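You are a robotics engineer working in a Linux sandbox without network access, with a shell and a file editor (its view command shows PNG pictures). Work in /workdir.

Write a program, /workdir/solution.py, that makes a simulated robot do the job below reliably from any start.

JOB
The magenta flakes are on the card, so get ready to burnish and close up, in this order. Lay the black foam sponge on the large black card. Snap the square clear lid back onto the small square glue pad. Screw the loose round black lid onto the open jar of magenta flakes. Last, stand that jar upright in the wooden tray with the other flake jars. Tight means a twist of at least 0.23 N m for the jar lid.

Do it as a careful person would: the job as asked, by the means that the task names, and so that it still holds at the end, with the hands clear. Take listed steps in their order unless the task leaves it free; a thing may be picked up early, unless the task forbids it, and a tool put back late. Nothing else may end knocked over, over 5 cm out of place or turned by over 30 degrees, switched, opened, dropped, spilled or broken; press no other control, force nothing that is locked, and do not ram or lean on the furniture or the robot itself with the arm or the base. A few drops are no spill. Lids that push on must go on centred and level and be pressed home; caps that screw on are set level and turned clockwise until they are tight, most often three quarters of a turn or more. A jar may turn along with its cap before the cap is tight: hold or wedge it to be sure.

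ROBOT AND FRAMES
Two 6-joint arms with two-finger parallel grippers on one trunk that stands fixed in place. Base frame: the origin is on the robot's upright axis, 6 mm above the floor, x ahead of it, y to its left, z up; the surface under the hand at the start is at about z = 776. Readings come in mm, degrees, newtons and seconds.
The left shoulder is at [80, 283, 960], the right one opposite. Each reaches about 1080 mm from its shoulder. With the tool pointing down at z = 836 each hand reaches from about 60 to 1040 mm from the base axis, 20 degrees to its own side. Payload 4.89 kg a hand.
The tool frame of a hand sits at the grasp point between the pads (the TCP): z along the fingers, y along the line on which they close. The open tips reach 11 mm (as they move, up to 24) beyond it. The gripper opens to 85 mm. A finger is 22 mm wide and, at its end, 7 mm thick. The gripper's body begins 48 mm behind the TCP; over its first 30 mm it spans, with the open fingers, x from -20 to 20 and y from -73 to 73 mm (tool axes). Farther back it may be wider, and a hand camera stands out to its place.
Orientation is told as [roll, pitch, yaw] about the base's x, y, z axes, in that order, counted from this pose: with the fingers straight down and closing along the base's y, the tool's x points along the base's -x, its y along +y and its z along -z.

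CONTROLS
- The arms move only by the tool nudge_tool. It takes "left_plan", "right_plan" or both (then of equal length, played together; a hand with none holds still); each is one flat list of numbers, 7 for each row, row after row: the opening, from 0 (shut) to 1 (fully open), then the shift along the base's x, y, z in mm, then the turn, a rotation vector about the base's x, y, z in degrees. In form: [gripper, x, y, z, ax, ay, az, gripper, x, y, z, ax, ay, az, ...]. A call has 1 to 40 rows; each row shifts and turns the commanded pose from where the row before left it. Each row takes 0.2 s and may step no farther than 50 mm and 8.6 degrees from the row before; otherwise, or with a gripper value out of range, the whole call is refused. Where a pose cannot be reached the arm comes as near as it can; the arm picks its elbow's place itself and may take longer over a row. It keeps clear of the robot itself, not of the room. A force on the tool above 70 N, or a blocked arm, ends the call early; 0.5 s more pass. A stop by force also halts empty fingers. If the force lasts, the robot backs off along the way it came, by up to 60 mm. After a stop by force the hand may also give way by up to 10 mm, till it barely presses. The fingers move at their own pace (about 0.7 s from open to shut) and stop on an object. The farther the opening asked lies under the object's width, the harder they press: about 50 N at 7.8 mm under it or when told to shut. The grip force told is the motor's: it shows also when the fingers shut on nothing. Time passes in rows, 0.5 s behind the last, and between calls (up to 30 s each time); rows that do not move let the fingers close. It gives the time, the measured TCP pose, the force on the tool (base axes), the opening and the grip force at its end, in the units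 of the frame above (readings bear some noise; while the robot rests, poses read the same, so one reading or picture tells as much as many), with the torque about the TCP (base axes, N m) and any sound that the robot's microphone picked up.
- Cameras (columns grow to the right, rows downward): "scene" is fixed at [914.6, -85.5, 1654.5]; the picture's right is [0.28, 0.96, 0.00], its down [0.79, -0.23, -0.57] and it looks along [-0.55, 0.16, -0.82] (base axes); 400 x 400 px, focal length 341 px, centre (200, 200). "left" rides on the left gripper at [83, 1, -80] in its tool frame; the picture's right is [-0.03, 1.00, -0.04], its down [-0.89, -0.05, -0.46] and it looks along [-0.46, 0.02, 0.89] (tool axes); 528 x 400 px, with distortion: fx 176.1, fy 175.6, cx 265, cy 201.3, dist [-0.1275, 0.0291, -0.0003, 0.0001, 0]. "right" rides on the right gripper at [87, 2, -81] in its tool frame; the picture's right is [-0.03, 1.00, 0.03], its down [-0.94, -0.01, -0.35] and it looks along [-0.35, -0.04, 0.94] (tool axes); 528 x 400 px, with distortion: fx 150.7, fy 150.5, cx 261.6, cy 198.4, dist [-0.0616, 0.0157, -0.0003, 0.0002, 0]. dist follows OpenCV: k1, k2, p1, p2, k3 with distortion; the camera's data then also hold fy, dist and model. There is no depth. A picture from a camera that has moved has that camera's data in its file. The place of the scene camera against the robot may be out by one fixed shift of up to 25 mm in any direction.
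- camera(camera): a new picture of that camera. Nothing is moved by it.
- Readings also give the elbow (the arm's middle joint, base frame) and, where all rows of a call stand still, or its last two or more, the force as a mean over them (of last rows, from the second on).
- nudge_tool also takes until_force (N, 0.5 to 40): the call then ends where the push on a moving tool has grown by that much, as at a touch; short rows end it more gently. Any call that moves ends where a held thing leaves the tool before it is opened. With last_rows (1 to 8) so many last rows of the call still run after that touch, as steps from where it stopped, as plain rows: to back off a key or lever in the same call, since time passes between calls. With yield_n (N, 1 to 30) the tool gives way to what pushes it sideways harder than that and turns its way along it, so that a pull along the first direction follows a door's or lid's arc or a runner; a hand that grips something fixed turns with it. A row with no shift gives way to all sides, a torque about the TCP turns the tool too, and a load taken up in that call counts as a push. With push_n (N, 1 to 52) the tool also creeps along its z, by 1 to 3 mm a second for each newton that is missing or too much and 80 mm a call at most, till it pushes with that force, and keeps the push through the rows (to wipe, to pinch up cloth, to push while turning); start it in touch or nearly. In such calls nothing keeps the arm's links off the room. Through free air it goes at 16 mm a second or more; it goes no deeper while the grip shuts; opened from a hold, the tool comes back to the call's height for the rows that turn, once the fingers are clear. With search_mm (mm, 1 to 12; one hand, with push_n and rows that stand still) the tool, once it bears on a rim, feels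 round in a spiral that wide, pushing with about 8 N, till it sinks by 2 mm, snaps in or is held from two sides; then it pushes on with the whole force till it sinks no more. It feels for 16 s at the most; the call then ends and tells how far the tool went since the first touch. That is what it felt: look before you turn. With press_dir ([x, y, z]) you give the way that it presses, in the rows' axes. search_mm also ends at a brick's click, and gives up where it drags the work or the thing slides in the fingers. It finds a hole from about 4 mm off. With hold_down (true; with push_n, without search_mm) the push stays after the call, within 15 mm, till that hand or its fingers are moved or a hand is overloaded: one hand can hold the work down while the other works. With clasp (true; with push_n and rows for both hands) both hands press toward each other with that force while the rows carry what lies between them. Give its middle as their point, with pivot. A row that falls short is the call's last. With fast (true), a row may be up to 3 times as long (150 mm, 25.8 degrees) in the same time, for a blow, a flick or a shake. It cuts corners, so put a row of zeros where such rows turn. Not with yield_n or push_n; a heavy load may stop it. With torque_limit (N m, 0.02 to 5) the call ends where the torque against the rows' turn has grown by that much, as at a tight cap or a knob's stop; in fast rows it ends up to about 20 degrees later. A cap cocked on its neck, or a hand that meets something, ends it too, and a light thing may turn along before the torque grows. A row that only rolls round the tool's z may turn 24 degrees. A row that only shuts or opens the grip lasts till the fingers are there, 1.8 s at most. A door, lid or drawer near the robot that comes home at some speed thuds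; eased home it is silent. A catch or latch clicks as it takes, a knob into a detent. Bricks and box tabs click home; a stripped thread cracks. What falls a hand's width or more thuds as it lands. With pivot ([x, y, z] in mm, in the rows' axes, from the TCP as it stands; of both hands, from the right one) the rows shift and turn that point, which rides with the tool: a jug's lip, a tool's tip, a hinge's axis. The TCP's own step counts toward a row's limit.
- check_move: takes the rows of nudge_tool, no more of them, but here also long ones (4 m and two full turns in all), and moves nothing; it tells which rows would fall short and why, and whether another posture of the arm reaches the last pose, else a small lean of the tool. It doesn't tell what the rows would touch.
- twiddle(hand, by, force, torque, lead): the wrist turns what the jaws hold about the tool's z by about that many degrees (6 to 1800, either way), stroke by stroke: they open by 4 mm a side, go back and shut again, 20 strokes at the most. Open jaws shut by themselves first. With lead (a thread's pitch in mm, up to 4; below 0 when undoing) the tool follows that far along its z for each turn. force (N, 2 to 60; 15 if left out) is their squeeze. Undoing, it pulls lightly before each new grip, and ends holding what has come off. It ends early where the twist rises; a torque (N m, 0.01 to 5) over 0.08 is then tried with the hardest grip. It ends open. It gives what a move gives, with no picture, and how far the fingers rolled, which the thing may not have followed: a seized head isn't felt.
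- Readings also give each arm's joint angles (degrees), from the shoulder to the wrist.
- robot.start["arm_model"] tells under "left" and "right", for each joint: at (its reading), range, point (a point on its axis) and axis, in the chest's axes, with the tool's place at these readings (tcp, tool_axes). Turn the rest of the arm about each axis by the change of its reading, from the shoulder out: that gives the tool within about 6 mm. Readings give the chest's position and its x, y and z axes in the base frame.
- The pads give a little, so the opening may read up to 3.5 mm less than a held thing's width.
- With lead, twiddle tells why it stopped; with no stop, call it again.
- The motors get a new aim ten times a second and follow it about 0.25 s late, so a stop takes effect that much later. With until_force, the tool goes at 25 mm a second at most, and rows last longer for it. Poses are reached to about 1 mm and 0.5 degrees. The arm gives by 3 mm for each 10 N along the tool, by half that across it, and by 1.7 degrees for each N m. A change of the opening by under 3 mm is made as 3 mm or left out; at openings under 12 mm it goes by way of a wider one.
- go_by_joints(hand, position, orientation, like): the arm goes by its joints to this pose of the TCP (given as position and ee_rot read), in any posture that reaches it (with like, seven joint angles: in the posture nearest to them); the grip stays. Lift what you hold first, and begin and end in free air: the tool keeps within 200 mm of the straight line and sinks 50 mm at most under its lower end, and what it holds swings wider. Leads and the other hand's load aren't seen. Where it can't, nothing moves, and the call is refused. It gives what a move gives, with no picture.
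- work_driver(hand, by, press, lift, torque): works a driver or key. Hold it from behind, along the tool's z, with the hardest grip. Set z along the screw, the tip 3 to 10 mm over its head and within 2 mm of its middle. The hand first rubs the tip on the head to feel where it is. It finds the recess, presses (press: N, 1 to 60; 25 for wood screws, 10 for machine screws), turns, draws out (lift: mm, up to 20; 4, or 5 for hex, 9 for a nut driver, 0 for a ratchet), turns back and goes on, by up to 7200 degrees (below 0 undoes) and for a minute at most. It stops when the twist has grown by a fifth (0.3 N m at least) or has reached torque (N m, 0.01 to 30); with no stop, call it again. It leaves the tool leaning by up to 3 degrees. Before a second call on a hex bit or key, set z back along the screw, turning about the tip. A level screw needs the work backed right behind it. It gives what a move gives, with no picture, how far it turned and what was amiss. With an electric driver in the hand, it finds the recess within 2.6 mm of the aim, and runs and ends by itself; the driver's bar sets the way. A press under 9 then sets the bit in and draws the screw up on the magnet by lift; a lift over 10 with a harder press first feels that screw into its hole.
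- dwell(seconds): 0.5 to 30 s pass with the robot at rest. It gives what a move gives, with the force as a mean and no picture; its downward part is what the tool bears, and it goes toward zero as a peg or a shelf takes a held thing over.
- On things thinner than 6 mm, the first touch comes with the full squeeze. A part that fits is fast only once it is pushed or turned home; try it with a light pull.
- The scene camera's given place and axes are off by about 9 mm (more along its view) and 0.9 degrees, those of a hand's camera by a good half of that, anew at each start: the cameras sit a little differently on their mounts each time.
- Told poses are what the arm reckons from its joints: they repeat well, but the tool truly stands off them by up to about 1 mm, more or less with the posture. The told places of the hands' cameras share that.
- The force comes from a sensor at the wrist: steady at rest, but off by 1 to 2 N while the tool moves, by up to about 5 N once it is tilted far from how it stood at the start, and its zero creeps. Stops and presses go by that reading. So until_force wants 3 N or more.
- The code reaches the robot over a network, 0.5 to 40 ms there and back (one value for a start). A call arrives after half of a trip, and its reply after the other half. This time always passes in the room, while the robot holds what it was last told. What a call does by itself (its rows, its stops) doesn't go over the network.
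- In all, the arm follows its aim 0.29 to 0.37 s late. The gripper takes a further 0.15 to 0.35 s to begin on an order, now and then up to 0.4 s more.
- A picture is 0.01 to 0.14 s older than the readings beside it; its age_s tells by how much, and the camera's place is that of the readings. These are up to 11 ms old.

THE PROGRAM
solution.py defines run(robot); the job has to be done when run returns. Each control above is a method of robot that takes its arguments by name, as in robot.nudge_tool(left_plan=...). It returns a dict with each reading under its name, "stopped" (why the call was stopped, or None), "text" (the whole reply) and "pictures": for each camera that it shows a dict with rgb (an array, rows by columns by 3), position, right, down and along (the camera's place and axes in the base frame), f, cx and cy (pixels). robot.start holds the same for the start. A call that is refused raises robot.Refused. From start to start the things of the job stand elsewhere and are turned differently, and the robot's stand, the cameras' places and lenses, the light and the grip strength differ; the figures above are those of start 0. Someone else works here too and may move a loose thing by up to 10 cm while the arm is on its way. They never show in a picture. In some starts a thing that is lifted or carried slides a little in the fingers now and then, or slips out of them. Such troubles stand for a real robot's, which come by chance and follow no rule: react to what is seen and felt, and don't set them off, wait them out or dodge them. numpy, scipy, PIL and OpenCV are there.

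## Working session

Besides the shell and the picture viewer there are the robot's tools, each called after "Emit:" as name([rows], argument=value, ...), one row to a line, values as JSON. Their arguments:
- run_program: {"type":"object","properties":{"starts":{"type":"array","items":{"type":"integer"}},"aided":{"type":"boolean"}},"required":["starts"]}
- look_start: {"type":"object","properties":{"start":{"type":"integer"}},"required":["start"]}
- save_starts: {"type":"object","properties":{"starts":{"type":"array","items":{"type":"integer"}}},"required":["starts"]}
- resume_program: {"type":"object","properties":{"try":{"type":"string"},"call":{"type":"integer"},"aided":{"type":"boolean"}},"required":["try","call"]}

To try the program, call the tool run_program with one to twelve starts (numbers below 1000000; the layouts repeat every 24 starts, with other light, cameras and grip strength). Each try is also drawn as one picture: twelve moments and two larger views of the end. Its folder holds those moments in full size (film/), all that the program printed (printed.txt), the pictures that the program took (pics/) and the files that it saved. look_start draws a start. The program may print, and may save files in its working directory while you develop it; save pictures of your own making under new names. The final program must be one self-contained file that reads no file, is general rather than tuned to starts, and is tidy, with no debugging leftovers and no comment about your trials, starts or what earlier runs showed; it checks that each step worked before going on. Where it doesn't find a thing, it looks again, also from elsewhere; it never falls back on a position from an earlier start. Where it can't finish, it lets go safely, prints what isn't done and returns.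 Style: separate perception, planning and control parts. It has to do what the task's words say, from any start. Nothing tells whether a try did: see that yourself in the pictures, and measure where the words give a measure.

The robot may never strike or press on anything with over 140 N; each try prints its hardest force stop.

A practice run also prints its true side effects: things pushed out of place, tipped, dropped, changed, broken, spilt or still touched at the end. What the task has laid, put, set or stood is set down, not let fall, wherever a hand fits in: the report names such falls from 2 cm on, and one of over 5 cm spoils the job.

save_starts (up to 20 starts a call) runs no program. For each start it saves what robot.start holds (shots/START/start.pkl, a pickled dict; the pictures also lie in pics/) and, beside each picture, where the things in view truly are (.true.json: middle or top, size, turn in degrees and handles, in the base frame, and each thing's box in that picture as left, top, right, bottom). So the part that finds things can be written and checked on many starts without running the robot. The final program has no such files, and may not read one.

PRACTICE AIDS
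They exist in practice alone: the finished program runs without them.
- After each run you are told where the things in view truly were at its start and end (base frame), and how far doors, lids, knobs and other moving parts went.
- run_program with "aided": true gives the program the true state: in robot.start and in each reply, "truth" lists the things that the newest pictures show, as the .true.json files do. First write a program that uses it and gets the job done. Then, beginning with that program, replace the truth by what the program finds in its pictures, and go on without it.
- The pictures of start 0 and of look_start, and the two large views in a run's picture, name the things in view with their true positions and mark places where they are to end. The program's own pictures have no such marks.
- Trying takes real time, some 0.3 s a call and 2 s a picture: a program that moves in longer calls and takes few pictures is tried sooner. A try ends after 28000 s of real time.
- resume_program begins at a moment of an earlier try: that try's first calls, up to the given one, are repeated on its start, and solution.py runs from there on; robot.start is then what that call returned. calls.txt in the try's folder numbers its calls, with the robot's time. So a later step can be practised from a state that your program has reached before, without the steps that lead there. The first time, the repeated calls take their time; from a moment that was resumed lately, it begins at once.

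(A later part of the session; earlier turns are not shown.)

Emit:
run_program(starts=[25,26,28,31,37,39], aided=true)

```text
start 25: the program ran to its end; ended at 734 s after 422 calls; force stops 1, the hardest at 70 N; side effects: none; picture: runs/023_start25/film.png
truly, at the start (base frame, mm): burnishing sponge middle [756.0, 257.0, 802.0]; large black card middle [611.0, -31.0, 789.0], its own corners [[495.0, 105.0, 789.0], [512.0, -180.0, 788.0], [727.0, -168.0, 789.0], [711.0, 118.0, 789.0]], 100% lying open; mini stamp pad middle [255.0, -130.0, 793.0], turned 27.0 degrees; magenta flake jar middle [375.0, 69.0, 799.0], turned -110.0 degrees; wooden jar tray top [388.0, 374.0, 790.0], turned 177.0 degrees; pen cap middle [617.0, -290.0, 794.0], turned -96.0 degrees; glue pen middle [569.0, -284.0, 794.0], turned -96.0 degrees; small non-stick sheet middle [778.0, -315.0, 788.0], its own corners [[818.0, -228.0, 788.0], [684.0, -295.0, 788.0], [738.0, -403.0, 788.0], [872.0, -335.0, 788.0]], 100% lying open; paper sheet middle [641.0, -2.0, 788.0], its own corners [[523.0, 129.0, 788.0], [544.0, -150.0, 788.0], [759.0, -133.0, 791.0], [739.0, 145.0, 788.0]], 100% lying open; paper sheet middle [632.0, -1.0, 788.0], its own corners [[514.0, 130.0, 788.0], [535.0, -149.0, 788.0], [750.0, -133.0, 788.0], [730.0, 146.0, 788.0]], 100% lying open; jar lid middle [438.0, 344.0, 813.0], turned 135.0 degrees; non-stick sheet middle [883.0, -288.0, 788.0], its own corners [[825.0, -139.0, 796.0], [751.0, -378.0, 789.0], [943.0, -436.0, 788.0], [1015.0, -197.0, 788.0]], 100% lying open; window box lid middle [910.0, -5.0, 876.0], turned to -0.0 degrees (shut 0.0, open 170.0); soft mop brush middle [520.0, 389.0, 794.0], turned -170.0 degrees; ring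 stamp middle [603.0, 371.0, 810.0], turned -23.0 degrees; jar lid middle [386.0, 347.0, 813.0], turned 160.0 degrees
truly, at the end (base frame, mm): burnishing sponge middle [612.0, -34.0, 802.0]; large black card middle [611.0, -31.0, 789.0], its own corners [[495.0, 105.0, 789.0], [512.0, -180.0, 788.0], [727.0, -168.0, 789.0], [711.0, 118.0, 789.0]], 100% lying open; mini stamp pad middle [255.0, -131.0, 793.0], turned 29.0 degrees; wooden jar tray top [388.0, 374.0, 790.0], turned 177.0 degrees; card blank middle [568.0, -587.0, 786.0], its own corners [[492.0, -537.0, 786.0], [495.0, -642.0, 786.0], [643.0, -638.0, 786.0], [640.0, -533.0, 786.0]], 100% lying open; jar lid middle [441.0, 398.0, 813.0], turned -150.0 degrees; small dish middle [599.0, 599.0, 800.0], turned -115.0 degrees; jar lid middle [350.0, 389.0, 813.0], turned -100.0 degrees; card blank middle [570.0, -717.0, 786.0], its own corners [[501.0, -658.0, 786.0], [491.0, -763.0, 786.0], [639.0, -777.0, 786.0], [648.0, -672.0, 786.0]], 100% lying open; dial middle [630.0, 711.0, 834.0], turned to 0.0 degrees (shut 0.0, open 355.0); wooden jar tray middle [388.0, 374.0, 795.0], turned 177.0 degrees; heart stamp middle [587.0, 440.0, 810.0], turned -137.0 degrees; jar lid middle [386.0, 347.0, 813.0], turned 160.0 degrees; jar lid middle [438.0, 344.0, 813.0], turned 135.0 degrees; kitchen timer middle [630.0, 711.0, 803.0], turned -57.0 degrees; jar lid middle [651.0, 520.0, 809.0], turned -81.0 degrees
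truly, parts that move: window box lid turns from 0 (shut) to 170 (open) degrees: -0 at the start, -0 to -0 on the way, -0 at the end; box flap turns from 0 (shut) to 150 (open) degrees: 88 at the start, 88 to 88 on the way, 88 at the end; box dust tab turns from 95 (shut) to 0 (open) degrees: -0 at the start, -0 to -0 on the way, -0 at the end; dial turns from 0 (shut) to 355 (open) degrees: 0 at the start, 0 to 0 on the way, 0 at the end; kitchen scale tare button slides from 0 (shut) to 2 (open) mm: -0 at the start, -0 to -0 on the way, -0 at the end; heat tool switch slides from 0 (shut) to 14 (open) mm: 0 at the start, 0 to 0 on the way, 0 at the end
233 Trouble while trying to snap the clear lid onto the glue pad: the clear lid has slipped out of the fingers.
433 Trouble while trying to screw the black lid onto the jar: the black lid has slipped out of the fingers.
636 The jar's lid is turned to 0.42 N m.
734 The job is done.

start 26: the program ran to its end; ended at 777 s after 432 calls; force stops 1, the hardest at 70 N; side effects: none; picture: runs/023_start26/film.png
truly, at the start (base frame, mm): burnishing sponge middle [901.0, 171.0, 790.0]; large black card middle [772.0, -125.0, 777.0], its own corners [[649.0, 5.0, 777.0], [681.0, -279.0, 777.0], [895.0, -255.0, 777.0], [863.0, 29.0, 777.0]], 100% lying open; mini stamp pad middle [435.0, -264.0, 782.0], turned 168.0 degrees; magenta flake jar middle [448.0, 103.0, 788.0], turned 122.0 degrees; wooden jar tray top [423.0, 369.0, 778.0], turned -115.0 degrees; pad lid middle [524.0, -374.0, 780.0], turned -30.0 degrees; jar lid middle [527.0, -144.0, 780.0], turned -88.0 degrees; soft mop brush middle [656.0, 290.0, 782.0], turned -6.0 degrees; jar lid middle [448.0, 358.0, 802.0], turned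 -132.0 degrees; ring stamp middle [724.0, 223.0, 799.0], turned -25.0 degrees; jar lid middle [470.0, 405.0, 802.0], turned -157.0 degrees; gold flake jar middle [470.0, 405.0, 792.0], turned -157.0 degrees; heart stamp middle [742.0, 343.0, 799.0], turned -124.0 degrees; glue pen middle [744.0, -379.0, 783.0], turned -93.0 degrees; wooden jar tray middle [423.0, 369.0, 783.0], turned -115.0 degrees; jar lid middle [421.0, 428.0, 802.0], turned -82.0 degrees
truly, at the end (base frame, mm): burnishing sponge middle [774.0, -124.0, 790.0]; large black card middle [772.0, -125.0, 777.0], its own corners [[649.0, 5.0, 777.0], [681.0, -279.0, 777.0], [895.0, -255.0, 777.0], [863.0, 29.0, 777.0]], 100% lying open; mini stamp pad middle [433.0, -264.0, 782.0], turned 170.0 degrees; wooden jar tray top [424.0, 369.0, 778.0], turned -115.0 degrees; jar lid middle [421.0, 428.0, 802.0], turned -82.0 degrees; green flake jar middle [421.0, 428.0, 792.0], turned -82.0 degrees; jar lid middle [470.0, 405.0, 802.0], turned -157.0 degrees; gold flake jar middle [470.0, 405.0, 792.0], turned -157.0 degrees; jar lid middle [448.0, 358.0, 802.0], turned -132.0 degrees; wooden jar tray middle [424.0, 369.0, 783.0], turned -115.0 degrees; jar lid middle [395.0, 340.0, 802.0], turned -88.0 degrees; small dish middle [718.0, 521.0, 789.0], turned -87.0 degrees; pad lid middle [433.0, -264.0, 786.0], turned -12.0 degrees; kitchen scale middle [709.0, 747.0, 783.0], turned -53.0 degrees; card blank middle [759.0, -682.0, 775.0], its own corners [[681.0, -636.0, 775.0], [689.0, -741.0, 775.0], [837.0, -729.0, 775.0], [828.0, -624.0, 775.0]], 100% lying open; glue pen middle [744.0, -379.0, 783.0], turned -93.0 degrees
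truly, parts that move: box dust tab turns from 95 (shut) to 0 (open) degrees: -0 at the start, -0 to -0 on the way, -0 at the end; window box lid turns from 0 (shut) to 170 (open) degrees: -0 at the start, -0 to -0 on the way, -0 at the end; box flap turns from 0 (shut) to 150 (open) degrees: 88 at the start, 88 to 88 on the way, 88 at the end; kitchen scale tare button slides from 0 (shut) to 2 (open) mm: -0 at the start, -0 to -0 on the way, -0 at the end
252 Trouble while trying to snap the clear lid onto the glue pad: the clear lid has slipped out of the fingers.
454 Trouble while trying to screw the black lid onto the jar: the black lid has slipped out of the fingers.
678 The jar's lid is turned to 0.45 N m.
778 The job is done.

start 28: the program ran to its end; ended at 490 s after 301 calls; force stops 0; side effects: none; picture: runs/023_start28/film.png
truly, at the start (base frame, mm): burnishing sponge middle [759.0, 296.0, 805.0]; large black card middle [628.0, 0.0, 792.0], its own corners [[505.0, 131.0, 792.0], [536.0, -153.0, 792.0], [751.0, -130.0, 792.0], [720.0, 154.0, 792.0]], 100% lying open; mini stamp pad middle [360.0, 34.0, 796.0], turned 179.0 degrees; magenta flake jar middle [455.0, -24.0, 802.0], turned 101.0 degrees; wooden jar tray top [337.0, 225.0, 793.0], turned -110.0 degrees; heart stamp middle [620.0, 419.0, 813.0], turned -101.0 degrees; star stamp middle [677.0, 469.0, 813.0], turned -111.0 degrees; ring stamp middle [604.0, 362.0, 813.0], turned -93.0 degrees; jar lid middle [615.0, 547.0, 812.0], turned -22.0 degrees; glue pen middle [598.0, -254.0, 797.0], turned -93.0 degrees; blister tray middle [752.0, 293.0, 800.0], turned -77.0 degrees; empty jar middle [615.0, 547.0, 802.0], turned -22.0 degrees; pen cap middle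 [646.0, -258.0, 798.0], turned -93.0 degrees; soft mop brush middle [514.0, 415.0, 797.0], turned -6.0 degrees; pad lid middle [395.0, -248.0, 795.0], turned -148.0 degrees; jar lid middle [383.0, -18.0, 794.0], turned -89.0 degrees
truly, at the end (base frame, mm): burnishing sponge middle [630.0, 1.0, 805.0]; large black card middle [628.0, 0.0, 792.0], its own corners [[505.0, 131.0, 792.0], [536.0, -153.0, 792.0], [751.0, -130.0, 792.0], [720.0, 154.0, 792.0]], 100% lying open; mini stamp pad middle [360.0, 33.0, 796.0], turned 177.0 degrees; magenta flake jar middle [455.0, -24.0, 802.0], turned 101.0 degrees; wooden jar tray top [337.0, 225.0, 793.0], turned -110.0 degrees; small dish middle [588.0, 644.0, 804.0], turned -127.0 degrees; jar lid middle [615.0, 547.0, 812.0], turned -22.0 degrees; card blank middle [611.0, -557.0, 789.0], its own corners [[534.0, -511.0, 789.0], [542.0, -615.0, 789.0], [689.0, -604.0, 789.0], [681.0, -499.0, 789.0]], 100% lying open; soft mop brush middle [514.0, 415.0, 797.0], turned -6.0 degrees; card blank middle [620.0, -687.0, 789.0], its own corners [[548.0, -631.0, 789.0], [543.0, -736.0, 789.0], [691.0, -743.0, 789.0], [696.0, -638.0, 789.0]], 100% lying open; heart stamp middle [620.0, 419.0, 813.0], turned -101.0 degrees; star stamp middle [677.0, 469.0, 813.0], turned -111.0 degrees; ring stamp middle [604.0, 362.0, 813.0], turned -93.0 degrees; jar lid middle [330.0, 283.0, 816.0], turned -77.0 degrees; green flake jar middle [330.0, 283.0, 806.0], turned -77.0 degrees; card blank middle [628.0, -822.0, 789.0], its own corners [[551.0, -774.0, 789.0], [557.0, -879.0, 789.0], [705.0, -870.0, 789.0], [699.0, -765.0, 789.0]], 100% lying open
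truly, parts that move: box dust tab turns from 95 (shut) to 0 (open) degrees: 0 at the start, 0 to 0 on the way, 0 at the end; window box lid turns from 0 (shut) to 170 (open) degrees: -0 at the start, -0 to -0 on the way, -0 at the end; box flap turns from 0 (shut) to 150 (open) degrees: 88 at the start, 88 to 88 on the way, 88 at the end; kitchen scale tare button slides from 0 (shut) to 2 (open) mm: -0 at the start, -0 to -0 on the way, -0 at the end; dial turns from 0 (shut) to 355 (open) degrees: 0 at the start, 0 to 0 on the way, 0 at the end; heat tool switch slides from 0 (shut) to 14 (open) mm: 0 at the start, 0 to 0 on the way, 0 at the end
242 Trouble while trying to snap the clear lid onto the glue pad: the clear lid has slipped out of the fingers.
316 Trouble while trying to snap the clear lid onto the glue pad: the fingers did not come down beside the clear lid.
360 Trouble while trying to snap the clear lid onto the glue pad: the fingers did not come down beside the clear lid.
401 Trouble while trying to snap the clear lid onto the glue pad: the fingers did not come down beside the clear lid.
442 Trouble while trying to snap the clear lid onto the glue pad: the fingers did not come down beside the clear lid.
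483 Trouble while trying to snap the clear lid onto the glue pad: the fingers did not come down beside the clear lid.
490 Not done: snap the clear lid onto the glue pad; screw the black lid onto the jar; stand the jar in the tray

start 31: the program ran to its end; ended at 656 s after 372 calls; force stops 0; side effects: none; picture: runs/023_start31/film.png
truly, at the start (base frame, mm): burnishing sponge middle [755.0, 283.0, 799.0]; large black card middle [633.0, -16.0, 786.0], its own corners [[507.0, 110.0, 786.0], [546.0, -173.0, 786.0], [760.0, -143.0, 787.0], [721.0, 140.0, 787.0]], 100% lying open; mini stamp pad middle [461.0, -354.0, 791.0], turned -133.0 degrees; magenta flake jar middle [262.0, 113.0, 797.0], turned 67.0 degrees; wooden jar tray top [335.0, 224.0, 788.0], turned 158.0 degrees; glue pen middle [612.0, -271.0, 792.0], turned -91.0 degrees; ring stamp middle [613.0, 375.0, 808.0], turned -33.0 degrees; pad lid middle [396.0, -294.0, 790.0], turned -63.0 degrees; blister tray middle [748.0, 280.0, 795.0], turned -75.0 degrees; pen cap middle [660.0, -274.0, 792.0], turned -91.0 degrees; star stamp middle [698.0, 367.0, 808.0], turned -57.0 degrees; jar lid middle [394.0, 230.0, 811.0], turned -169.0 degrees; soft mop brush middle [509.0, 395.0, 791.0], turned -166.0 degrees; green flake jar middle [394.0, 230.0, 801.0], turned -169.0 degrees; jar lid middle [374.0, 180.0, 811.0], turned 116.0 degrees; paper sheet middle [652.0, 15.0, 786.0], its own corners [[524.0, 137.0, 786.0], [567.0, -139.0, 786.0], [780.0, -106.0, 786.0], [737.0, 170.0, 786.0]], 100% lying open
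truly, at the end (base frame, mm): burnishing sponge middle [636.0, -17.0, 799.0]; large black card middle [633.0, -16.0, 786.0], its own corners [[507.0, 110.0, 786.0], [546.0, -173.0, 786.0], [760.0, -143.0, 787.0], [721.0, 140.0, 787.0]], 100% lying open; mini stamp pad middle [461.0, -353.0, 791.0], turned -133.0 degrees; wooden jar tray top [335.0, 224.0, 788.0], turned 158.0 degrees; small dish middle [564.0, 630.0, 798.0], turned -69.0 degrees; jar lid middle [604.0, 540.0, 807.0], turned -100.0 degrees; card blank middle [635.0, -574.0, 784.0], its own corners [[556.0, -530.0, 784.0], [567.0, -634.0, 784.0], [714.0, -618.0, 784.0], [703.0, -514.0, 784.0]], 100% lying open; pad lid middle [461.0, -353.0, 796.0], turned -132.0 degrees; soft mop brush middle [509.0, 395.0, 791.0], turned -166.0 degrees; card blank middle [647.0, -704.0, 784.0], its own corners [[574.0, -650.0, 784.0], [572.0, -755.0, 784.0], [720.0, -757.0, 784.0], [722.0, -652.0, 784.0]], 100% lying open; dial middle [676.0, 719.0, 831.0], turned to 0.0 degrees (shut 0.0, open 355.0); kitchen timer middle [676.0, 719.0, 801.0], turned -76.0 degrees; ring stamp middle [613.0, 375.0, 808.0], turned -33.0 degrees; kitchen scale middle [595.0, 837.0, 793.0], turned -67.0 degrees; heart stamp middle [683.0, 449.0, 808.0], turned -122.0 degrees; jar lid middle [304.0, 250.0, 811.0], turned -96.0 degrees
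truly, parts that move: window box lid turns from 0 (shut) to 170 (open) degrees: -0 at the start, -0 to -0 on the way, -0 at the end; box dust tab turns from 95 (shut) to 0 (open) degrees: 0 at the start, 0 to 0 on the way, 0 at the end; box flap turns from 0 (shut) to 150 (open) degrees: 88 at the start, 88 to 88 on the way, 88 at the end; kitchen scale tare button slides from 0 (shut) to 2 (open) mm: -0 at the start, -0 to -0 on the way, -0 at the end; dial turns from 0 (shut) to 355 (open) degrees: 0 at the start, 0 to 0 on the way, 0 at the end; heat tool switch slides from 0 (shut) to 14 (open) mm: 0 at the start, 0 to 0 on the way, 0 at the end
242 Trouble while trying to snap the clear lid onto the glue pad: the clear lid has slipped out of the fingers.
344 Trouble while trying to screw the black lid onto the jar: the black lid has slipped out of the fingers.
558 The jar's lid is turned to 0.44 N m.
656 The job is done.

start 37: the program ran to its end; ended at 838 s after 462 calls; force stops 0; side effects: none; picture: runs/023_start37/film.png
truly, at the start (base frame, mm): burnishing sponge middle [880.0, 251.0, 806.0]; large black card middle [755.0, -47.0, 793.0], its own corners [[630.0, 81.0, 793.0], [666.0, -203.0, 792.0], [880.0, -175.0, 793.0], [844.0, 108.0, 793.0]], 100% lying open; mini stamp pad middle [393.0, -131.0, 797.0], turned -17.0 degrees; magenta flake jar middle [572.0, -86.0, 803.0], turned 16.0 degrees; wooden jar tray top [476.0, 310.0, 794.0], turned -12.0 degrees; jar lid middle [481.0, 336.0, 817.0], turned -29.0 degrees; jar lid middle [420.0, 294.0, 817.0], turned 21.0 degrees; silver flake jar middle [481.0, 336.0, 807.0], turned -29.0 degrees; wooden jar tray middle [476.0, 310.0, 799.0], turned -12.0 degrees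; soft mop brush middle [633.0, 366.0, 798.0], turned -4.0 degrees; green flake jar middle [420.0, 294.0, 807.0], turned 21.0 degrees; jar lid middle [430.0, 346.0, 817.0], turned -54.0 degrees; pad lid middle [514.0, -301.0, 796.0], turned -113.0 degrees; jar lid middle [511.0, -70.0, 795.0], turned -87.0 degrees; ring stamp middle [759.0, 337.0, 814.0], turned -19.0 degrees; heart stamp middle [706.0, 443.0, 814.0], turned -78.0 degrees
truly, at the end (base frame, mm): burnishing sponge middle [756.0, -47.0, 806.0]; large black card middle [755.0, -47.0, 793.0], its own corners [[630.0, 81.0, 793.0], [666.0, -203.0, 792.0], [880.0, -175.0, 793.0], [844.0, 108.0, 793.0]], 100% lying open; mini stamp pad middle [392.0, -132.0, 797.0], turned -17.0 degrees; wooden jar tray top [476.0, 310.0, 794.0], turned -12.0 degrees; jar lid middle [430.0, 346.0, 817.0], turned -54.0 degrees; jar lid middle [481.0, 336.0, 817.0], turned -29.0 degrees; small dish middle [690.0, 592.0, 805.0], turned -129.0 degrees; jar lid middle [420.0, 294.0, 817.0], turned 21.0 degrees; wooden jar tray middle [476.0, 310.0, 799.0], turned -12.0 degrees; jar lid middle [511.0, 289.0, 817.0], turned 11.0 degrees; heart stamp middle [706.0, 443.0, 814.0], turned -78.0 degrees; soft mop brush middle [633.0, 366.0, 798.0], turned -4.0 degrees; card blank middle [750.0, -605.0, 790.0], its own corners [[671.0, -560.0, 790.0], [681.0, -664.0, 790.0], [829.0, -650.0, 790.0], [818.0, -545.0, 790.0]], 100% lying open; jar lid middle [754.0, 496.0, 813.0], turned -41.0 degrees; empty jar middle [754.0, 496.0, 803.0], turned -41.0 degrees; kitchen scale middle [705.0, 835.0, 799.0], turned -84.0 degrees
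truly, parts that move: window box lid turns from 0 (shut) to 170 (open) degrees: -0 at the start, -0 to -0 on the way, -0 at the end; box dust tab turns from 95 (shut) to 0 (open) degrees: 0 at the start, 0 to 0 on the way, 0 at the end; box flap turns from 0 (shut) to 150 (open) degrees: 88 at the start, 88 to 88 on the way, 88 at the end; kitchen scale tare button slides from 0 (shut) to 2 (open) mm: -0 at the start, -0 to -0 on the way, -0 at the end; heat tool switch slides from 0 (shut) to 14 (open) mm: 0 at the start, 0 to 0 on the way, 0 at the end
246 Trouble while trying to snap the clear lid onto the glue pad: the clear lid has slipped out of the fingers.
448 Trouble while trying to screw the black lid onto the jar: the black lid has slipped out of the fingers.
556 Trouble while trying to screw the black lid onto the jar: the black lid lay upside down.
737 The jar's lid is turned to 0.42 N m.
838 The job is done.

start 39: the program ran to its end; ended at 756 s after 419 calls; force stops 0; side effects: none; picture: runs/023_start39/film.png
truly, at the start (base frame, mm): burnishing sponge middle [762.0, 290.0, 796.0]; large black card middle [610.0, 5.0, 783.0], its own corners [[497.0, 145.0, 783.0], [506.0, -141.0, 782.0], [722.0, -134.0, 783.0], [713.0, 152.0, 783.0]], 100% lying open; mini stamp pad middle [371.0, -298.0, 787.0], turned -67.0 degrees; wooden jar tray top [338.0, 361.0, 784.0], turned 164.0 degrees; ring stamp middle [583.0, 437.0, 804.0], turned -29.0 degrees; heart stamp middle [635.0, 482.0, 804.0], turned -159.0 degrees; jar lid middle [652.0, 542.0, 803.0], turned -131.0 degrees; star stamp middle [722.0, 405.0, 804.0], turned -95.0 degrees; soft mop brush middle [529.0, 428.0, 788.0], turned -172.0 degrees; paper sheet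 middle [631.0, 35.0, 782.0], its own corners [[517.0, 169.0, 782.0], [530.0, -110.0, 782.0], [746.0, -100.0, 782.0], [733.0, 179.0, 782.0]], 100% lying open; paper sheet middle [640.0, 34.0, 782.0], its own corners [[526.0, 168.0, 782.0], [539.0, -111.0, 782.0], [755.0, -100.0, 785.0], [742.0, 178.0, 782.0]], 100% lying open; jar lid middle [395.0, 373.0, 807.0], turned -163.0 degrees; glue pen middle [561.0, -246.0, 788.0], turned -98.0 degrees; blister tray middle [755.0, 287.0, 791.0], turned -81.0 degrees; small dish middle [612.0, 654.0, 794.0], turned -85.0 degrees; pen cap middle [608.0, -253.0, 788.0], turned -98.0 degrees
truly, at the end (base frame, mm): burnishing sponge middle [612.0, 8.0, 796.0]; large black card middle [610.0, 5.0, 783.0], its own corners [[497.0, 145.0, 783.0], [506.0, -141.0, 782.0], [722.0, -134.0, 783.0], [713.0, 152.0, 783.0]], 100% lying open; mini stamp pad middle [371.0, -297.0, 787.0], turned -68.0 degrees; wooden jar tray top [338.0, 361.0, 784.0], turned 164.0 degrees; card blank middle [551.0, -549.0, 780.0], its own corners [[477.0, -497.0, 780.0], [477.0, -602.0, 780.0], [625.0, -602.0, 780.0], [625.0, -497.0, 780.0]], 100% lying open; card blank middle [550.0, -679.0, 780.0], its own corners [[483.0, -618.0, 780.0], [470.0, -723.0, 780.0], [617.0, -740.0, 780.0], [629.0, -636.0, 780.0]], 100% lying open; jar lid middle [396.0, 373.0, 807.0], turned -163.0 degrees; small dish middle [612.0, 654.0, 794.0], turned -85.0 degrees; jar lid middle [304.0, 384.0, 807.0], turned -68.0 degrees; ring stamp middle [583.0, 437.0, 804.0], turned -29.0 degrees; soft mop brush middle [529.0, 428.0, 788.0], turned -172.0 degrees; jar lid middle [652.0, 542.0, 803.0], turned -131.0 degrees; wooden jar tray middle [338.0, 361.0, 789.0], turned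 164.0 degrees; heart stamp middle [635.0, 482.0, 804.0], turned -159.0 degrees; empty jar middle [652.0, 542.0, 793.0], turned -131.0 degrees; jar lid middle [331.0, 335.0, 807.0], turned 147.0 degrees
truly, parts that move: window box lid turns from 0 (shut) to 170 (open) degrees: -0 at the start, -0 to -0 on the way, -0 at the end; box flap turns from 0 (shut) to 150 (open) degrees: 88 at the start, 88 to 88 on the way, 88 at the end; box dust tab turns from 95 (shut) to 0 (open) degrees: 0 at the start, 0 to 0 on the way, 0 at the end; heat tool switch slides from 0 (shut) to 14 (open) mm: 0 at the start, 0 to 0 on the way, 0 at the end; dial turns from 0 (shut) to 355 (open) degrees: 0 at the start, 0 to 0 on the way, 0 at the end; embosser lever turns from -14 (shut) to 1 (open) degrees: -14 at the start, -14 to -14 on the way, -14 at the end
249 Trouble while trying to snap the clear lid onto the glue pad: the clear lid has slipped out of the fingers.
418 Trouble while trying to screw the black lid onto the jar: the black lid has slipped out of the fingers.
639 The jar's lid is turned to 0.42 N m.
756 The job is done.
```

```bash
cd /workdir; for s in 25 26 28 31 37 39; do echo "== $s"; grep -E -A2 "spot_near V2 <(clear|black)" runs/023_start$s/debug.txt | grep -v "play\|^--" | cut -c1-170; grep -E "INJECT|passed its limit" runs/023_start$s/debug.txt | cut -c1-110;  done; grep -A26 "spot_near V2 <clear" runs/023_start28/debug.txt | cut -c1-220
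```

```text
== 25
 247.2 spot_near V2 <clear lid [ 268.  -147.8] y26.8 s1.000 q0.00> 785.37 -> <clear lid [ 268.7 -151.1] y28.4 s1.000 q0.36> 
 265.5 touch  right P([ 268.7 -151.1  805.4] -61.6 [0. 0.]) 55 -> 0.11 
 447.4 spot_near V2 <black lid [374.5  57.7] y-28.4 s1.000 q0.00> 785.37 -> <black lid [374.5  52.7] y0.0 s1.000 q0.87> 
 466.1 touch  left P([374.5  52.7 805.4] 90.0 [0. 0.]) 55 -> 0.10 
 231.5 INJECT clear lid 31 TRUE [268.0, -151.0, 799.0] y-59.0 t27 [786.0, 813.0]
 272.4   play right 0 {} stopped in row 2 (right hand): the force on the tool passed its limit at 70 N (the re
 431.3 INJECT black lid 21 TRUE [375.0, 51.0, 807.0] y-70.0 t60 [782.0, 831.0]
== 26
 265.7 spot_near V2 <clear lid [ 447.5 -270.9] y-11.6 s1.000 q0.00> 773.29 -> <clear lid [ 461.1 -277.2] y66.3 s1.000 q0.29> 
 280.2 touch  right P([ 461.1 -277.2  793.3] -23.7 [0. 0.]) 55 -> 0.38 
 467.3 spot_near V2 <black lid [452.5  83.4] y-29.5 s1.000 q0.00> 773.29 -> <black lid [450.   80.9] y0.0 s1.000 q0.92> 
 480.2 touch  left P([450.   80.9 793.3] -90.0 [0. 0.]) 55 -> 0.40 
 250.0 INJECT clear lid 24 TRUE [460.0, -277.0, 788.0] y-24.0 t27 [774.0, 801.0]
 451.7 INJECT black lid 31 TRUE [450.0, 79.0, 794.0] y-68.0 t53 [771.0, 817.0]
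== 28
 255.5 spot_near V2 <clear lid [350.6  18.1] y90.0 s1.000 q0.00> 788.63 -> <clear lid [347.3   4.7] y75.8 s1.000 q0.25> 
 267.8 touch  right P([347.3   4.7 808.6] -14.2 [0. 0.]) 55 -> 14.83 
 240.3 INJECT clear lid 29 TRUE [348.0, 5.0, 802.0] y-103.0 t27 [789.0, 816.0]
== 31
 255.5 spot_near V2 <clear lid [ 461.1 -353.7] y-42.4 s1.000 q0.00> 783.37 -> None 
 264.0 search V2 [ 460.9 -353.2] -> [<covered glue pad [ 460.5 -353.7] y45.0 s1.000 q0.89>]
 264.0 locate  covered glue pad -> [<covered glue pad [ 460.9 -353.3] y-42.3 s0.987 q0.89>,V2] TRUE [461.0, -353.0, 791.0] y-133.0 t0 [784.0, 799.0]
 357.6 spot_near V2 <black lid [279.2  94.9] y-29.7 s1.000 q0.00> 783.37 -> <black lid [276.7  97.4] y0.0 s1.000 q0.94> 
 370.8 touch  left P([276.7  97.4 803.4] -45.0 [0. 0.]) 55 -> 0.05 
 240.8 INJECT clear lid 2 TRUE [461.0, -353.0, 797.0] y-132.0 t0 [791.0, 803.0]
 342.4 INJECT black lid 34 TRUE [279.0, 96.0, 803.0] y-92.0 t52 [777.0, 830.0]
== 37
 259.5 spot_near V2 <clear lid [ 397.3 -133.5] y-16.7 s1.000 q0.00> 789.35 -> <clear lid [ 411.  -138.9] y75.8 s1.000 q0.28> 
 277.1 touch  right P([ 411.  -138.9  809.4] -14.2 [0. 0.]) 55 -> 0.18 
 462.5 spot_near V2 <black lid [572.  -85.6] y-41.2 s1.000 q0.00> 789.35 -> <black lid [587.  -28.1] y0.0 s1.000 q0.95> 
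 470.8 search V2 [572.  -85.3] -> [<open jar [570.  -84.8] y0.0 s1.000 q0.95>]
 470.8 locate  open jar -> [<open jar [572.2 -85.6] y1.6 s0.995 q0.95>,V2] 
 244.1 INJECT clear lid 15 TRUE [410.0, -138.0, 803.0] y-109.0 t27 [790.0, 817.0]
 446.1 INJECT black lid 3 
== 39
 264.6 spot_near V2 <clear lid [ 370.  -293.8] y23.2 s1.000 q0.00> 778.80 -> <clear lid [ 369.6 -254.1] y28.4 s1.000 q0.57> 
 273.4 search V2 [ 369.9 -298. ] -> [<glue pad [ 370.8 -298.4] y25.7 s1.000 q0.91>]
 273.4 locate  glue pad -> [<glue pad [ 370.1 -298.3] y22.9 s0.991 q0.91>,V2] TRUE [371.0, -298.0, 787.0] y-67.0 t0 [780.0, 795.0]
 431.0 spot_near V2 <black lid [255.1 191.9] y-12.8 s1.000 q0.00> 778.80 -> <black lid [255.1 194.4] y0.0 s1.000 q0.94> 
 446.4 touch  left P([255.1 194.4 798.8] -60.0 [0. 0.]) 55 -> 0.46 
 247.4 INJECT clear lid 14 TRUE [370.0, -254.0, 786.0] y-64.0 t0 [780.0, 792.0]
 415.6 INJECT black lid 34 TRUE [256.0, 192.0, 800.0] y-60.0 t51 [780.0, 819.0]
 255.5 spot_near V2 <clear lid [350.6  18.1] y90.0 s1.000 q0.00> 788.63 -> <clear lid [347.3   4.7] y75.8 s1.000 q0.25> 
 267.8   play right 41 {'until_force': 4.0} stopped in row 22  | P([347.2   5.2 823.2] -14.2 [-0.2  0.1]) F[-0.2  0.2  0.1] tw-0.00 w58.4 sq0.1  
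 267.8 touch  right P([347.3   4.7 808.6] -14.2 [0. 0.]) 55 -> 14.83 
 280.7 search V2 [359.7  34.1] -> [<glue pad [360.6  32.3] y0.0 s1.000 q0.88>]
 280.7 locate  glue pad -> [<glue pad [360.   32.7] y-1.6 s0.999 q0.88>,V2] TRUE [360.0, 33.0, 796.0] y178.0 t0 [789.0, 804.0]
 289.8 search V2 [347.3   4.7] -> [<clear lid [346.   -5.6] y75.8 s1.000 q0.43>]
 289.8 locate  clear lid -> [<clear lid [346.1  -5.5] y-15.8 s0.988 q0.43>,V2] TRUE [346.0, -6.0, 795.0] y-105.0 t0 [789.0, 801.0]
 304.1   play right 33 {'until_force': 4.0} stopped in row 16  | P([346.3  -5.1 825.4] 164.5 [ 0.1 -0.1]) F[-0.3  0.6 -0.3] tw-0.01 w0.0 sq63.4  
 304.1 touch  right P([346.1  -5.5 808.6] 164.2 [0. 0.]) 40 -> 11.91 
 315.5   play right 33 {'until_force': 4.0} stopped in row 15  | P([345.4  -5.3 825.2] 164.4 [0. 0.]) F[-0.2  0.6  0.1] tw-0.01 w48.1 sq0.0  
 315.5 touch  right P([346.1  -5.5 808.6] 164.2 [0. 0.]) 40 -> 14.83 
 315.5 >>> Trouble while trying to snap the clear lid onto the glue pad: the fingers did not come down beside the clear lid.
 325.7 search V2 [360.   32.7] -> [<glue pad [359.6  32.3] y0.0 s1.000 q0.89>]
 325.7 locate  glue pad -> [<glue pad [360.   32.8] y-1.6 s0.997 q0.89>,V2] TRUE [360.0, 33.0, 796.0] y178.0 t0 [789.0, 804.0]
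 333.6 search V2 [346.1  -5.5] -> [<clear lid [345.7  -5.9] y75.8 s1.000 q0.45>]
 333.6 locate  clear lid -> [<clear lid [345.6  -5.6] y-15.5 s0.993 q0.45>,V2] TRUE [346.0, -6.0, 795.0] y-105.0 t0 [789.0, 801.0]
 348.6   play right 33 {'until_force': 4.0} stopped in row 16  | P([345.2  -5.8 825.4] -15.8 [-0.  -0.1]) F[ 0.3  0.4 -0.8] tw-0.01 w0.0 sq66.9  
 348.6 touch  right P([345.6  -5.6 808.6] -15.5 [0. 0.]) 40 -> 11.91 
 360.1   play right 33 {'until_force': 4.0} stopped in row 15  | P([346.1  -5.2 825.2] -15.2 [0. 0.]) F[0.1 0.1 0.4] tw0.00 w48.1 sq0.1  
 360.1 touch  right P([345.6  -5.6 808.6] -15.5 [0. 0.]) 40 -> 14.83 
 360.1 >>> Trouble while trying to snap the clear lid onto the glue pad: the fingers did not come down beside the clear lid.
 370.3 search V2 [360.   32.8] -> [<glue pad [359.5  32.3] y0.0 s1.000 q0.88>]
 370.3 locate  glue pad -> [<glue pad [359.9  32.8] y-1.5 s0.998 q0.88>,V2] TRUE [360.0, 33.0, 796.0] y178.0 t0 [789.0, 804.0]
 378.2 search V2 [345.6  -5.6] -> [<clear lid [347.2  -5.9] y75.8 s1.000 q0.40>]
 378.2 locate  clear lid -> [<clear lid [346.8  -5.4] y-15.6 s0.986 q0.40>,V2] TRUE [347.0, -6.0, 795.0] y-105.0 t0 [789.0, 801.0]
 389.6   play right 33 {'until_force': 4.0} stopped in row 16  | P([346.1  -5.3 825.5] -15.6 [-0.1 -0.1]) F[-0.2  0.3  0.4] tw-0.00 w0.0 sq60.2  
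 389.6 touch  right P([346.8  -5.4 808.6] -15.6 [0. 0.]) 40 -> 12.01 
```

```bash
cd /workdir; for s in 25 26; do grep -B4 -A3 "passed its limit" runs/023_start$s/debug.txt | cut -c1-330; done; grep -B32 "lay upside" runs/023_start37/debug.txt | cut -c1-200 | awk 'NR%2==0'
```

```text
 247.2 search V2 [ 268.  -147.8] -> [<clear lid [ 268.7 -151.1] y28.4 s1.000 q0.36>]
 247.2 spot_near V2 <clear lid [ 268.  -147.8] y26.8 s1.000 q0.00> 785.37 -> <clear lid [ 268.7 -151.1] y28.4 s1.000 q0.36> 
 265.5   play right 41 {'until_force': 4.0} stopped in row 30  | P([ 268.7 -150.7  805.2] -61.5 [-0.1  0. ]) F[0.3 0.6 0.1] tw0.01 w58.3 sq0.0  
 265.5 touch  right P([ 268.7 -151.1  805.4] -61.6 [0. 0.]) 55 -> 0.11 
 272.4   play right 0 {} stopped in row 2 (right hand): the force on the tool passed its limit at 70 N (the readings are from after the stop); the commanded pose is now the measured one | P([ 269.4 -150.6  817.5] -61.5 [ 0.  -0.1]) F[ 0.  -0.3  3.5] tw0.01 w34.8 sq84.4  
 272.4 take right clear lid 785.37 -> None | P([ 269.4 -150.6  817.5] -61.5 [ 0.  -0.1]) F[ 0.  -0.3  3.5] tw0.01 w34.8 sq84.4  TRUE [269.0, -150.0, 799.0] y-61.0 t27 [786.0, 813.0]
 272.4 way   [ 269.4 -150.6  817.5] [ 332.  -152.    23.7] clear lid -> [[ 317. -182.],807.37] 
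 274.8   play right 2 {}  | P([ 269.1 -150.7  840.5] -61.5 [-0.  -0.1]) F[ 0.6  0.4 -0.4] tw-0.02 w34.8 sq83.8  TRUE [269.0, -150.0, 822.0] y-61.0 t27 [809.0, 836.0]
 439.7 way   [510.6 -69.4 814.4] [572.  -85.3 832.1] black lid -> [[541.3 -77.3],823.35] 
 443.2   play left 4 {}  | P([569.8 -84.8 848.2] -41.2 [-0.1  0.1]) F[-0.1  0.4  0.5] tw-0.02 w41.9 sq61.8  TRUE [570.0, -85.0, 829.0] y-86.0 t0 [824.0, 835.0]
 448.0 LOST None | P([572.  -85.6 863.4] -41.2 [-0.1  0.1]) F[-0.2  0.1  0. ] tw-0.02 w0.0 sq50.3  
 462.5 search V2 [572.  -85.6] -> [<black lid [587.  -28.1] y0.0 s1.000 q0.95>]
 470.8 search V2 [572.  -85.3] -> [<open jar [570.  -84.8] y0.0 s1.000 q0.95>]
 479.3 search V2 [587.  -28.1] -> [<black lid [587.  -28.1] y0.0 s1.000 q0.95>]
 490.7   play left 33 {'until_force': 4.0} stopped in row 23  | P([586.8 -30.1 815. ] -71.2 [-0.1 -0. ]) F[0.1 0.4 1.4] tw0.01 w0.0 sq52.8  
 504.3   play left 33 {'until_force': 4.0} stopped in row 23  | P([587.1 -29.4 809.2] -71.2 [-0.1 -0. ]) F[-0.4  0.4  1.6] tw0.01 w56.4 sq0.5  
 510.7 take left black lid 789.10 -> None | P([587.1 -29.6 813.5] -71.2 [-0.1 -0. ]) F[0.2 0.2 0.5] tw0.00 w41.9 sq62.1  TRUE [587.0, -30.0, 795.0] y42.0 t180 [790.0, 801.0]
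 512.1   play left 1 {}  | P([587.1 -29.6 832. ] -71.2 [-0.1 -0. ]) F[ 0.2 -0.2  0.1] tw0.00 w41.9 sq61.2  TRUE [587.0, -30.0, 814.0] y42.0 t180 [808.0, 819.0]
 515.5   play left 3 {}  | P([479.2   1.1 831.7] -31.9 [-0.3  0.1]) F[0.4 0.1 0.3] tw-0.01 w41.9 sq61.6  TRUE [480.0, 1.0, 813.0] y81.0 t180 [808.0, 819.0]
 518.4 lower_load  left -> 0.14 
 528.7   play left 2 {}  | P([473.9   3.2 838. ] -32.0 [-18.8 -29.9]) F[ 0.4 -0.7 -0.8] tw-0.05 w41.9 sq61.8  TRUE [480.0, 0.0, 818.0] y81.0 t179 [812.0, 824.0]
 534.0   play left 23 {'until_force': 4.0} stopped in row 6 ( | P([494.4  -8.7 817.6] -32.2 [29.4 46.7]) F[-2.2  0.8  2.9] tw-0.03 w41.9 sq62.3  TRUE [478.0, 2.0, 811.0] y58.0 t90 [783.0, 839.0]
 544.9   play left 2 {}  | P([465.6   9.4 843.4] -32.2 [-18.7 -29.6]) F[ 0.7 -0.5 -0.7] tw-0.05 w41.6 sq61.1  TRUE [477.0, 2.0, 832.0] y58.0 t90 [803.0, 861.0]
 553.0   play left 23 {'until_force': 4.0} stopped in row 20  | P([488.9  -5.5 811.7] -31.8 [29.2 46.3]) F[-1.8  1.3  4. ] tw-0.06 w41.6 sq61.3  TRUE [480.0, 1.0, 799.0] y24.0 t1 [793.0, 805.0]
```

```bash
cd /workdir; grep -n -i "limit\|70 N" runs/023_start26/calls.txt | cut -c1-300 | head; sed -n 200,203p runs/023_start26/calls.txt | cut -c1-300; grep -n "push_n" runs/023_start26/debug.txt | cut -c1-220; grep -n -A5 "push_n': 52" runs/023_start26/debug.txt | cut -c1-250; grep -A12 "spot_near V2 <black" runs/023_start26/debug.txt | cut -c1-200
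```

```text
200 352.3 s nudge_tool
201 354.6 s nudge_tool
202 356.1 s nudge_tool
203 357.6 s nudge_tool
79: 382.3   play right 1 {'push_n': 38}  | P([ 434.3 -263.9  815.6] -10.1 [ 0.1 -0. ]) F[-5.5 -1.5 32.8] tw-0.00 w0.0 sq74.7 snap 
132: 614.8   play left 1 {'push_n': 25}  | P([448.8 102.6 818.1] 86.5 [-0.  -0.1]) F[-4.7  2.6 23.9] tw0.01 w42.0 sq80.3  
133: 618.2   play left 12 {'push_n': 25, 'torque_limit': 0.25}  | P([449.5 102.2 816.7] -133.4 [-0.1  0.1]) F[-4.1  0.7 25.1] tw0.04 w42.0 sq81.0  
137: 634.6   play left 1 {'push_n': 25}  | P([449.4 102.9 816.8] 86.2 [ 0.2 -0.2]) F[-4.9  3.  23.6] tw0.02 w42.0 sq82.7  
138: 637.7   play left 8 {'push_n': 25, 'torque_limit': 0.25}  | P([450.7 100.3 816. ] -63.5 [-0.2 -0.2]) F[-1.4 -3.2 26.1] tw0.07 w42.0 sq82.7  
 467.3 spot_near V2 <black lid [452.5  83.4] y-29.5 s1.000 q0.00> 773.29 -> <black lid [450.   80.9] y0.0 s1.000 q0.92> 
 480.2   play left 41 {'until_force': 4.0} stopped in row 30  | P([450.8  80.7 791.3] -90.1 [0.  0.1]) F[-0.5 -0.2  0.5] tw0.05 w66.4 sq0.3  
 480.2 touch  left P([450.   80.9 793.3] -90.0 [0. 0.]) 55 -> 0.40 
 486.4 take left black lid 773.29 -> None | P([450.4  81.  802.5] -90.1 [0.  0.1]) F[-1.1  0.  -0.1] tw0.03 w41.6 sq82.2  TRUE [451.0, 79.0, 794.0] y-65.0 t55 [770.0, 818.0]
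 486.4 way   [450.4  81.  802.5] [458.   31.   22.8] black lid -> [[454.2  56. ],807.29] 
 488.0   play left 2 {}  | P([450.4  80.8 836.7] -90.1 [0.1 0.1]) F[-0.8 -0.2 -0.4] tw0.01 w41.6 sq82.3  TRUE [451.0, 79.0, 828.0] y-65.0 t55 [804.0, 852.0]
 489.5   play left 2 {}  | P([454.3  56.3 836.4] -90.1 [0.  0.1]) F[-1.1  0.1  0. ] tw0.03 w41.6 sq82.5  TRUE [454.0, 54.0, 828.0] y-65.0 t55 [804.0, 852.0]
 491.0   play left 2 {}  | P([458.2  30.8 836.1] -90.1 [0.  0.1]) F[-1.1  0.   0.1] tw0.02 w41.6 sq82.3  TRUE [458.0, 29.0, 828.0] y-65.0 t55 [804.0, 852.0]
 495.5   play left 21 {'until_force': 4.0} stopped in row 20  | P([458.4  30.9 802.5] -90.1 [0.1 0.1]) F[-0.7 -0.2  0.7] tw0.05 w41.6 sq82.7  TRUE [458.0, 29.0, 794.0] y-65.0 t55 [770.0, 818.0]
 495.5 lower_load  left -> 0.00 
 508.2 search V2 [448.3 103. ] -> [<open jar [448.8 103.5] y0.0 s1.000 q0.96>]
 508.2 locate  open jar -> [<open jar [448.3 102.9] y5.6 s0.964 q0.96>,V2] TRUE [449.0, 103.0, 788.0] y123.0 t0 [774.0, 801.0]
 516.6 search V2 [458.4  30.9] -> [<black lid [453.4  45.9] y0.0 s1.000 q0.97>]
```

```bash
cd /workdir; sed -n 48,84p runs/023_start26/debug.txt | cut -c1-210; grep -c "stopped in" runs/023_start26/debug.txt;  grep "stopped in" runs/023_start26/debug.txt | cut -c1-170 | tail -12
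```

```text
 265.7 spot_near V2 <clear lid [ 447.5 -270.9] y-11.6 s1.000 q0.00> 773.29 -> <clear lid [ 461.1 -277.2] y66.3 s1.000 q0.29> 
 280.2   play right 41 {'until_force': 4.0} stopped in row 30  | P([ 461.  -277.2  793.3] -23.8 [0. 0.]) F[ 0.1 -0.8  0.5] tw0.00 w58.4 sq0.1  
 280.2 touch  right P([ 461.1 -277.2  793.3] -23.7 [0. 0.]) 55 -> 0.38 
 284.0 take right clear lid 773.29 -> None | P([ 460.9 -277.2  804.7] -23.3 [-0.  -0.1]) F[ 0.6 -0.6 -0.2] tw-0.02 w34.8 sq83.4  TRUE [460.0, -277.0, 788.0] y-24.0 t27 [774.0, 801.0]
 284.0 way   [ 460.9 -277.2  804.7] [ 503.  -290.    23.7] clear lid -> [[ 481.9 -283.6],795.29] 
 285.6   play right 2 {}  | P([ 460.4 -277.2  826.6] -23.3 [-0.  -0.1]) F[ 0.4 -0.4  0.1] tw-0.01 w34.8 sq83.8  TRUE [459.0, -277.0, 810.0] y-24.0 t27 [796.0, 823.0]
 287.1   play right 2 {}  | P([ 482.2 -284.2  826.6] -23.3 [-0.  -0.1]) F[ 0.3 -0.4 -0.8] tw-0.01 w34.8 sq83.1  TRUE [481.0, -284.0, 810.0] y-24.0 t27 [796.0, 823.0]
 288.6   play right 2 {}  | P([ 503.2 -289.7  827. ] -23.3 [-0.  -0.1]) F[ 0.5 -0.7 -0.3] tw-0.01 w34.8 sq82.8  TRUE [502.0, -289.0, 810.0] y-24.0 t27 [797.0, 824.0]
 292.0   play right 16 {'until_force': 4.0} stopped in row 15  | P([ 503.  -289.6  804.7] -23.3 [-0.  -0.1]) F[ 0.6 -0.1  0.8] tw-0.00 w34.8 sq83.8  TRUE [502.0, -289.0, 788.0] y-24.0 t27 [774.0, 801.0]
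 292.0 lower_load  right -> 0.00 
 305.0 search V2 [ 435.  -263.9] -> [<glue pad [ 434.5 -264.4] y77.1 s1.000 q0.93>]
 305.0 locate  glue pad -> [<glue pad [ 434.8 -263.9] y-11.8 s0.991 q0.93>,V2] TRUE [435.0, -264.0, 782.0] y168.0 t0 [774.0, 789.0]
 313.4 search V2 [ 503.  -289.6] -> [<clear lid [ 504.7 -290. ] y66.3 s1.000 q0.69>]
 313.4 locate  clear lid -> [<clear lid [ 504.8 -290.3] y-23.4 s1.007 q0.69>,V2] TRUE [505.0, -291.0, 780.0] y-23.0 t0 [774.0, 787.0]
 325.3   play right 33 {'until_force': 4.0} stopped in row 17  | P([ 505.3 -289.9  810.3] -23.5 [-0.1  0.4]) F[ 0.3 -0.4  0.1] tw-0.01 w0.0 sq67.9  
 325.3 touch  right P([ 504.8 -290.3  793.3] -23.4 [0. 0.]) 40 -> 12.11 
 338.9   play right 33 {'until_force': 4.0} stopped in row 22  | P([ 504.8 -290.7  795.1] -23.2 [0.1 0.2]) F[ 0.5 -0.1  0.3] tw0.00 w48.4 sq0.2  
 338.9 touch  right P([ 504.8 -290.3  793.3] -23.4 [0. 0.]) 40 -> 0.07 
 345.2 take right clear lid 773.37 -> None | P([ 504.2 -291.   800.2] -23.6 [0.  0.3]) F[ 0.3 -0.6 -0.1] tw-0.01 w34.8 sq49.4  TRUE [506.0, -292.0, 781.0] y-23.0 t0 [774.0, 787.0]
 345.2 way   [ 504.2 -291.   800.2] [ 434.8 -263.9  817. ] clear lid -> [[ 469.5 -277.5],795.29] 
 346.7   play right 2 {}  | P([ 504.4 -291.   822.3] -23.6 [0.  0.3]) F[ 0.6 -0.4 -0.6] tw-0.01 w34.8 sq49.3  TRUE [506.0, -292.0, 803.0] y-23.0 t0 [796.0, 809.0]
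 348.2   play right 2 {}  | P([ 469.4 -276.9  822. ] -17.5 [-0.1  0.1]) F[ 1.1 -0.2 -0.1] tw0.00 w34.8 sq49.8  TRUE [472.0, -278.0, 802.0] y-17.0 t0 [796.0, 808.0]
 349.7   play right 2 {}  | P([ 435.5 -264.1  821.9] -12.1 [-0.1  0.1]) F[ 0.9 -0.5 -0.2] tw-0.01 w34.8 sq49.5  TRUE [438.0, -265.0, 802.0] y-12.0 t0 [796.0, 808.0]
 351.0   play right 1 {}  | P([ 434.3 -263.9  822. ] -11.7 [ 0.2 -0.4]) F[ 0.4 -0.6  0.2] tw-0.01 w34.8 sq49.4  TRUE [437.0, -265.0, 802.0] y-11.0 t1 [796.0, 809.0]
 352.3   play right 1 {}  | P([ 435.  -263.4  821.9] -11.7 [-0.1  0.1]) F[ 0.7 -0.6 -0.4] tw-0.01 w34.8 sq49.2  TRUE [437.0, -264.0, 802.0] y-11.0 t0 [796.0, 809.0]
 354.6   play right 15 {'until_force': 4.0} stopped in row 9 ( | P([ 434.6 -263.6  809. ] -11.7 [-0.1  0. ]) F[ 0.7 -0.1  0.8] tw0.00 w34.8 sq49.5  TRUE [437.0, -265.0, 789.0] y-11.0 t0 [783.0, 796.0]
 354.6 lower_load  right -> 8.87 
 367.6 search V2 [ 434.8 -263.9] -> [<covered glue pad [ 433. -263.] y77.1 s1.000 q0.91>]
 367.6 locate  covered glue pad -> [<covered glue pad [ 433.2 -263.3] y-10.0 s0.986 q0.91>,V2] TRUE [433.0, -264.0, 782.0] y170.0 t0 [774.0, 789.0]
 381.0   play right 32 {'until_force': 4.0} stopped in row 13  | P([ 434.  -263.9  817. ] -10.1 [0.1 0.1]) F[0.6 0.  0.3] tw-0.00 w0.0 sq74.6  
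 381.0 touch  right P([ 433.2 -263.3  793.3] -10.0 [0. 0.]) 38.70 -> 18.85 
 382.3   play right 1 {'push_n': 38}  | P([ 434.3 -263.9  815.6] -10.1 [ 0.1 -0. ]) F[-5.5 -1.5 32.8] tw-0.00 w0.0 sq74.7 snap 
 387.4 >>> Done: snap the clear lid onto the glue pad.
 404.4 search V2 [448. 103.] -> [<open jar [446.  103.5] y0.0 s1.000 q0.96>]
 404.4 locate  open jar -> [<open jar [448.3 103. ] y0.7 s0.977 q0.96>,V2] TRUE [448.0, 103.0, 788.0] y122.0 t0 [774.0, 801.0]
 413.6 search V2 [ 527.5 -142.5] -> [<black lid [ 527.5 -142.5] y0.0 s1.000 q0.96>]
 413.6 locate  black lid -> [<black lid [ 527.3 -143.7] y5.8 s0.999 q0.96>,V2] TRUE [527.0, -144.0, 780.0] y-88.0 t0 [774.0, 785.0]
23
 426.7   play left 33 {'until_force': 4.0} stopped in row 17  | P([ 527.5 -144.8  808.8] -38.9 [0.1 0.2]) F[-0.3  0.   0.3] tw0.03 w0.0 sq67.1  
 440.4   play left 33 {'until_force': 4.0} stopped in row 23  | P([ 527.5 -143.7  793.5] -39.3 [-0.2 -0.1]) F[-0.3  0.   1.6] tw0.03 w56.4 sq0.2  
 480.2   play left 41 {'until_force': 4.0} stopped in row 30  | P([450.8  80.7 791.3] -90.1 [0.  0.1]) F[-0.5 -0.2  0.5] tw0.05 w66.4 sq0.3  
 495.5   play left 21 {'until_force': 4.0} stopped in row 20  | P([458.4  30.9 802.5] -90.1 [0.1 0.1]) F[-0.7 -0.2  0.7] tw0.05 w41.6 sq82.7  TRUE [458.0, 29.0, 794.0] y-
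 539.7   play left 33 {'until_force': 4.0} stopped in row 17  | P([454.6  45.5 809. ] -52.7 [-0.4  0.2]) F[-0.6 -0.1  0.9] tw0.05 w0.0 sq59.4  
 553.0   play left 33 {'until_force': 4.0} stopped in row 22  | P([454.1  45.8 793.9] -52.4 [-0.   0.4]) F[-1.4  0.5  0.2] tw0.04 w56.0 sq0.0  
 568.8   play left 21 {'until_force': 4.0} stopped in row 9 ( | P([448.5 102.9 819.4] -54.6 [ 0.1 -0.1]) F[-0.9  0.   1.3] tw0.03 w42.0 sq81.5  TRUE [449.0, 103.0, 800.0]
 594.6   play left 39 {'until_force': 4.0} stopped in row 13  | P([449.1 102.4 829. ] -27.9 [0.  0.1]) F[ 0.  -0.3  0.5] tw0.03 w24.8 sq0.1  
 610.5   play left 33 {'until_force': 4.0} stopped in row 23  | P([448.2 102.5 793.6] 86.2 [-0.1  0.4]) F[-1.2 -0.2  0.9] tw0.03 w56.8 sq0.0  
 698.8   play left 24 {'until_force': 4.0} stopped in row 23  | P([479.7   1.  816.3] -63.5 [ 0.2 -0. ]) F[-0.3  0.7  1.3] tw0.00 w42.0 sq82.0  
 737.0   play left 33 {'until_force': 4.0} stopped in row 22  | P([479.6   1.5 793.7] -13.6 [-0.  -0.2]) F[-0.4  0.4  0.7] tw0.02 w56.4 sq0.4  
 757.0   play left 24 {'until_force': 4.0} stopped in row 20  | P([395.5 339.5 821.3] -13.7 [-0.   0.2]) F[0.1 0.6 0.6] tw0.03 w42.0 sq84.9  
```

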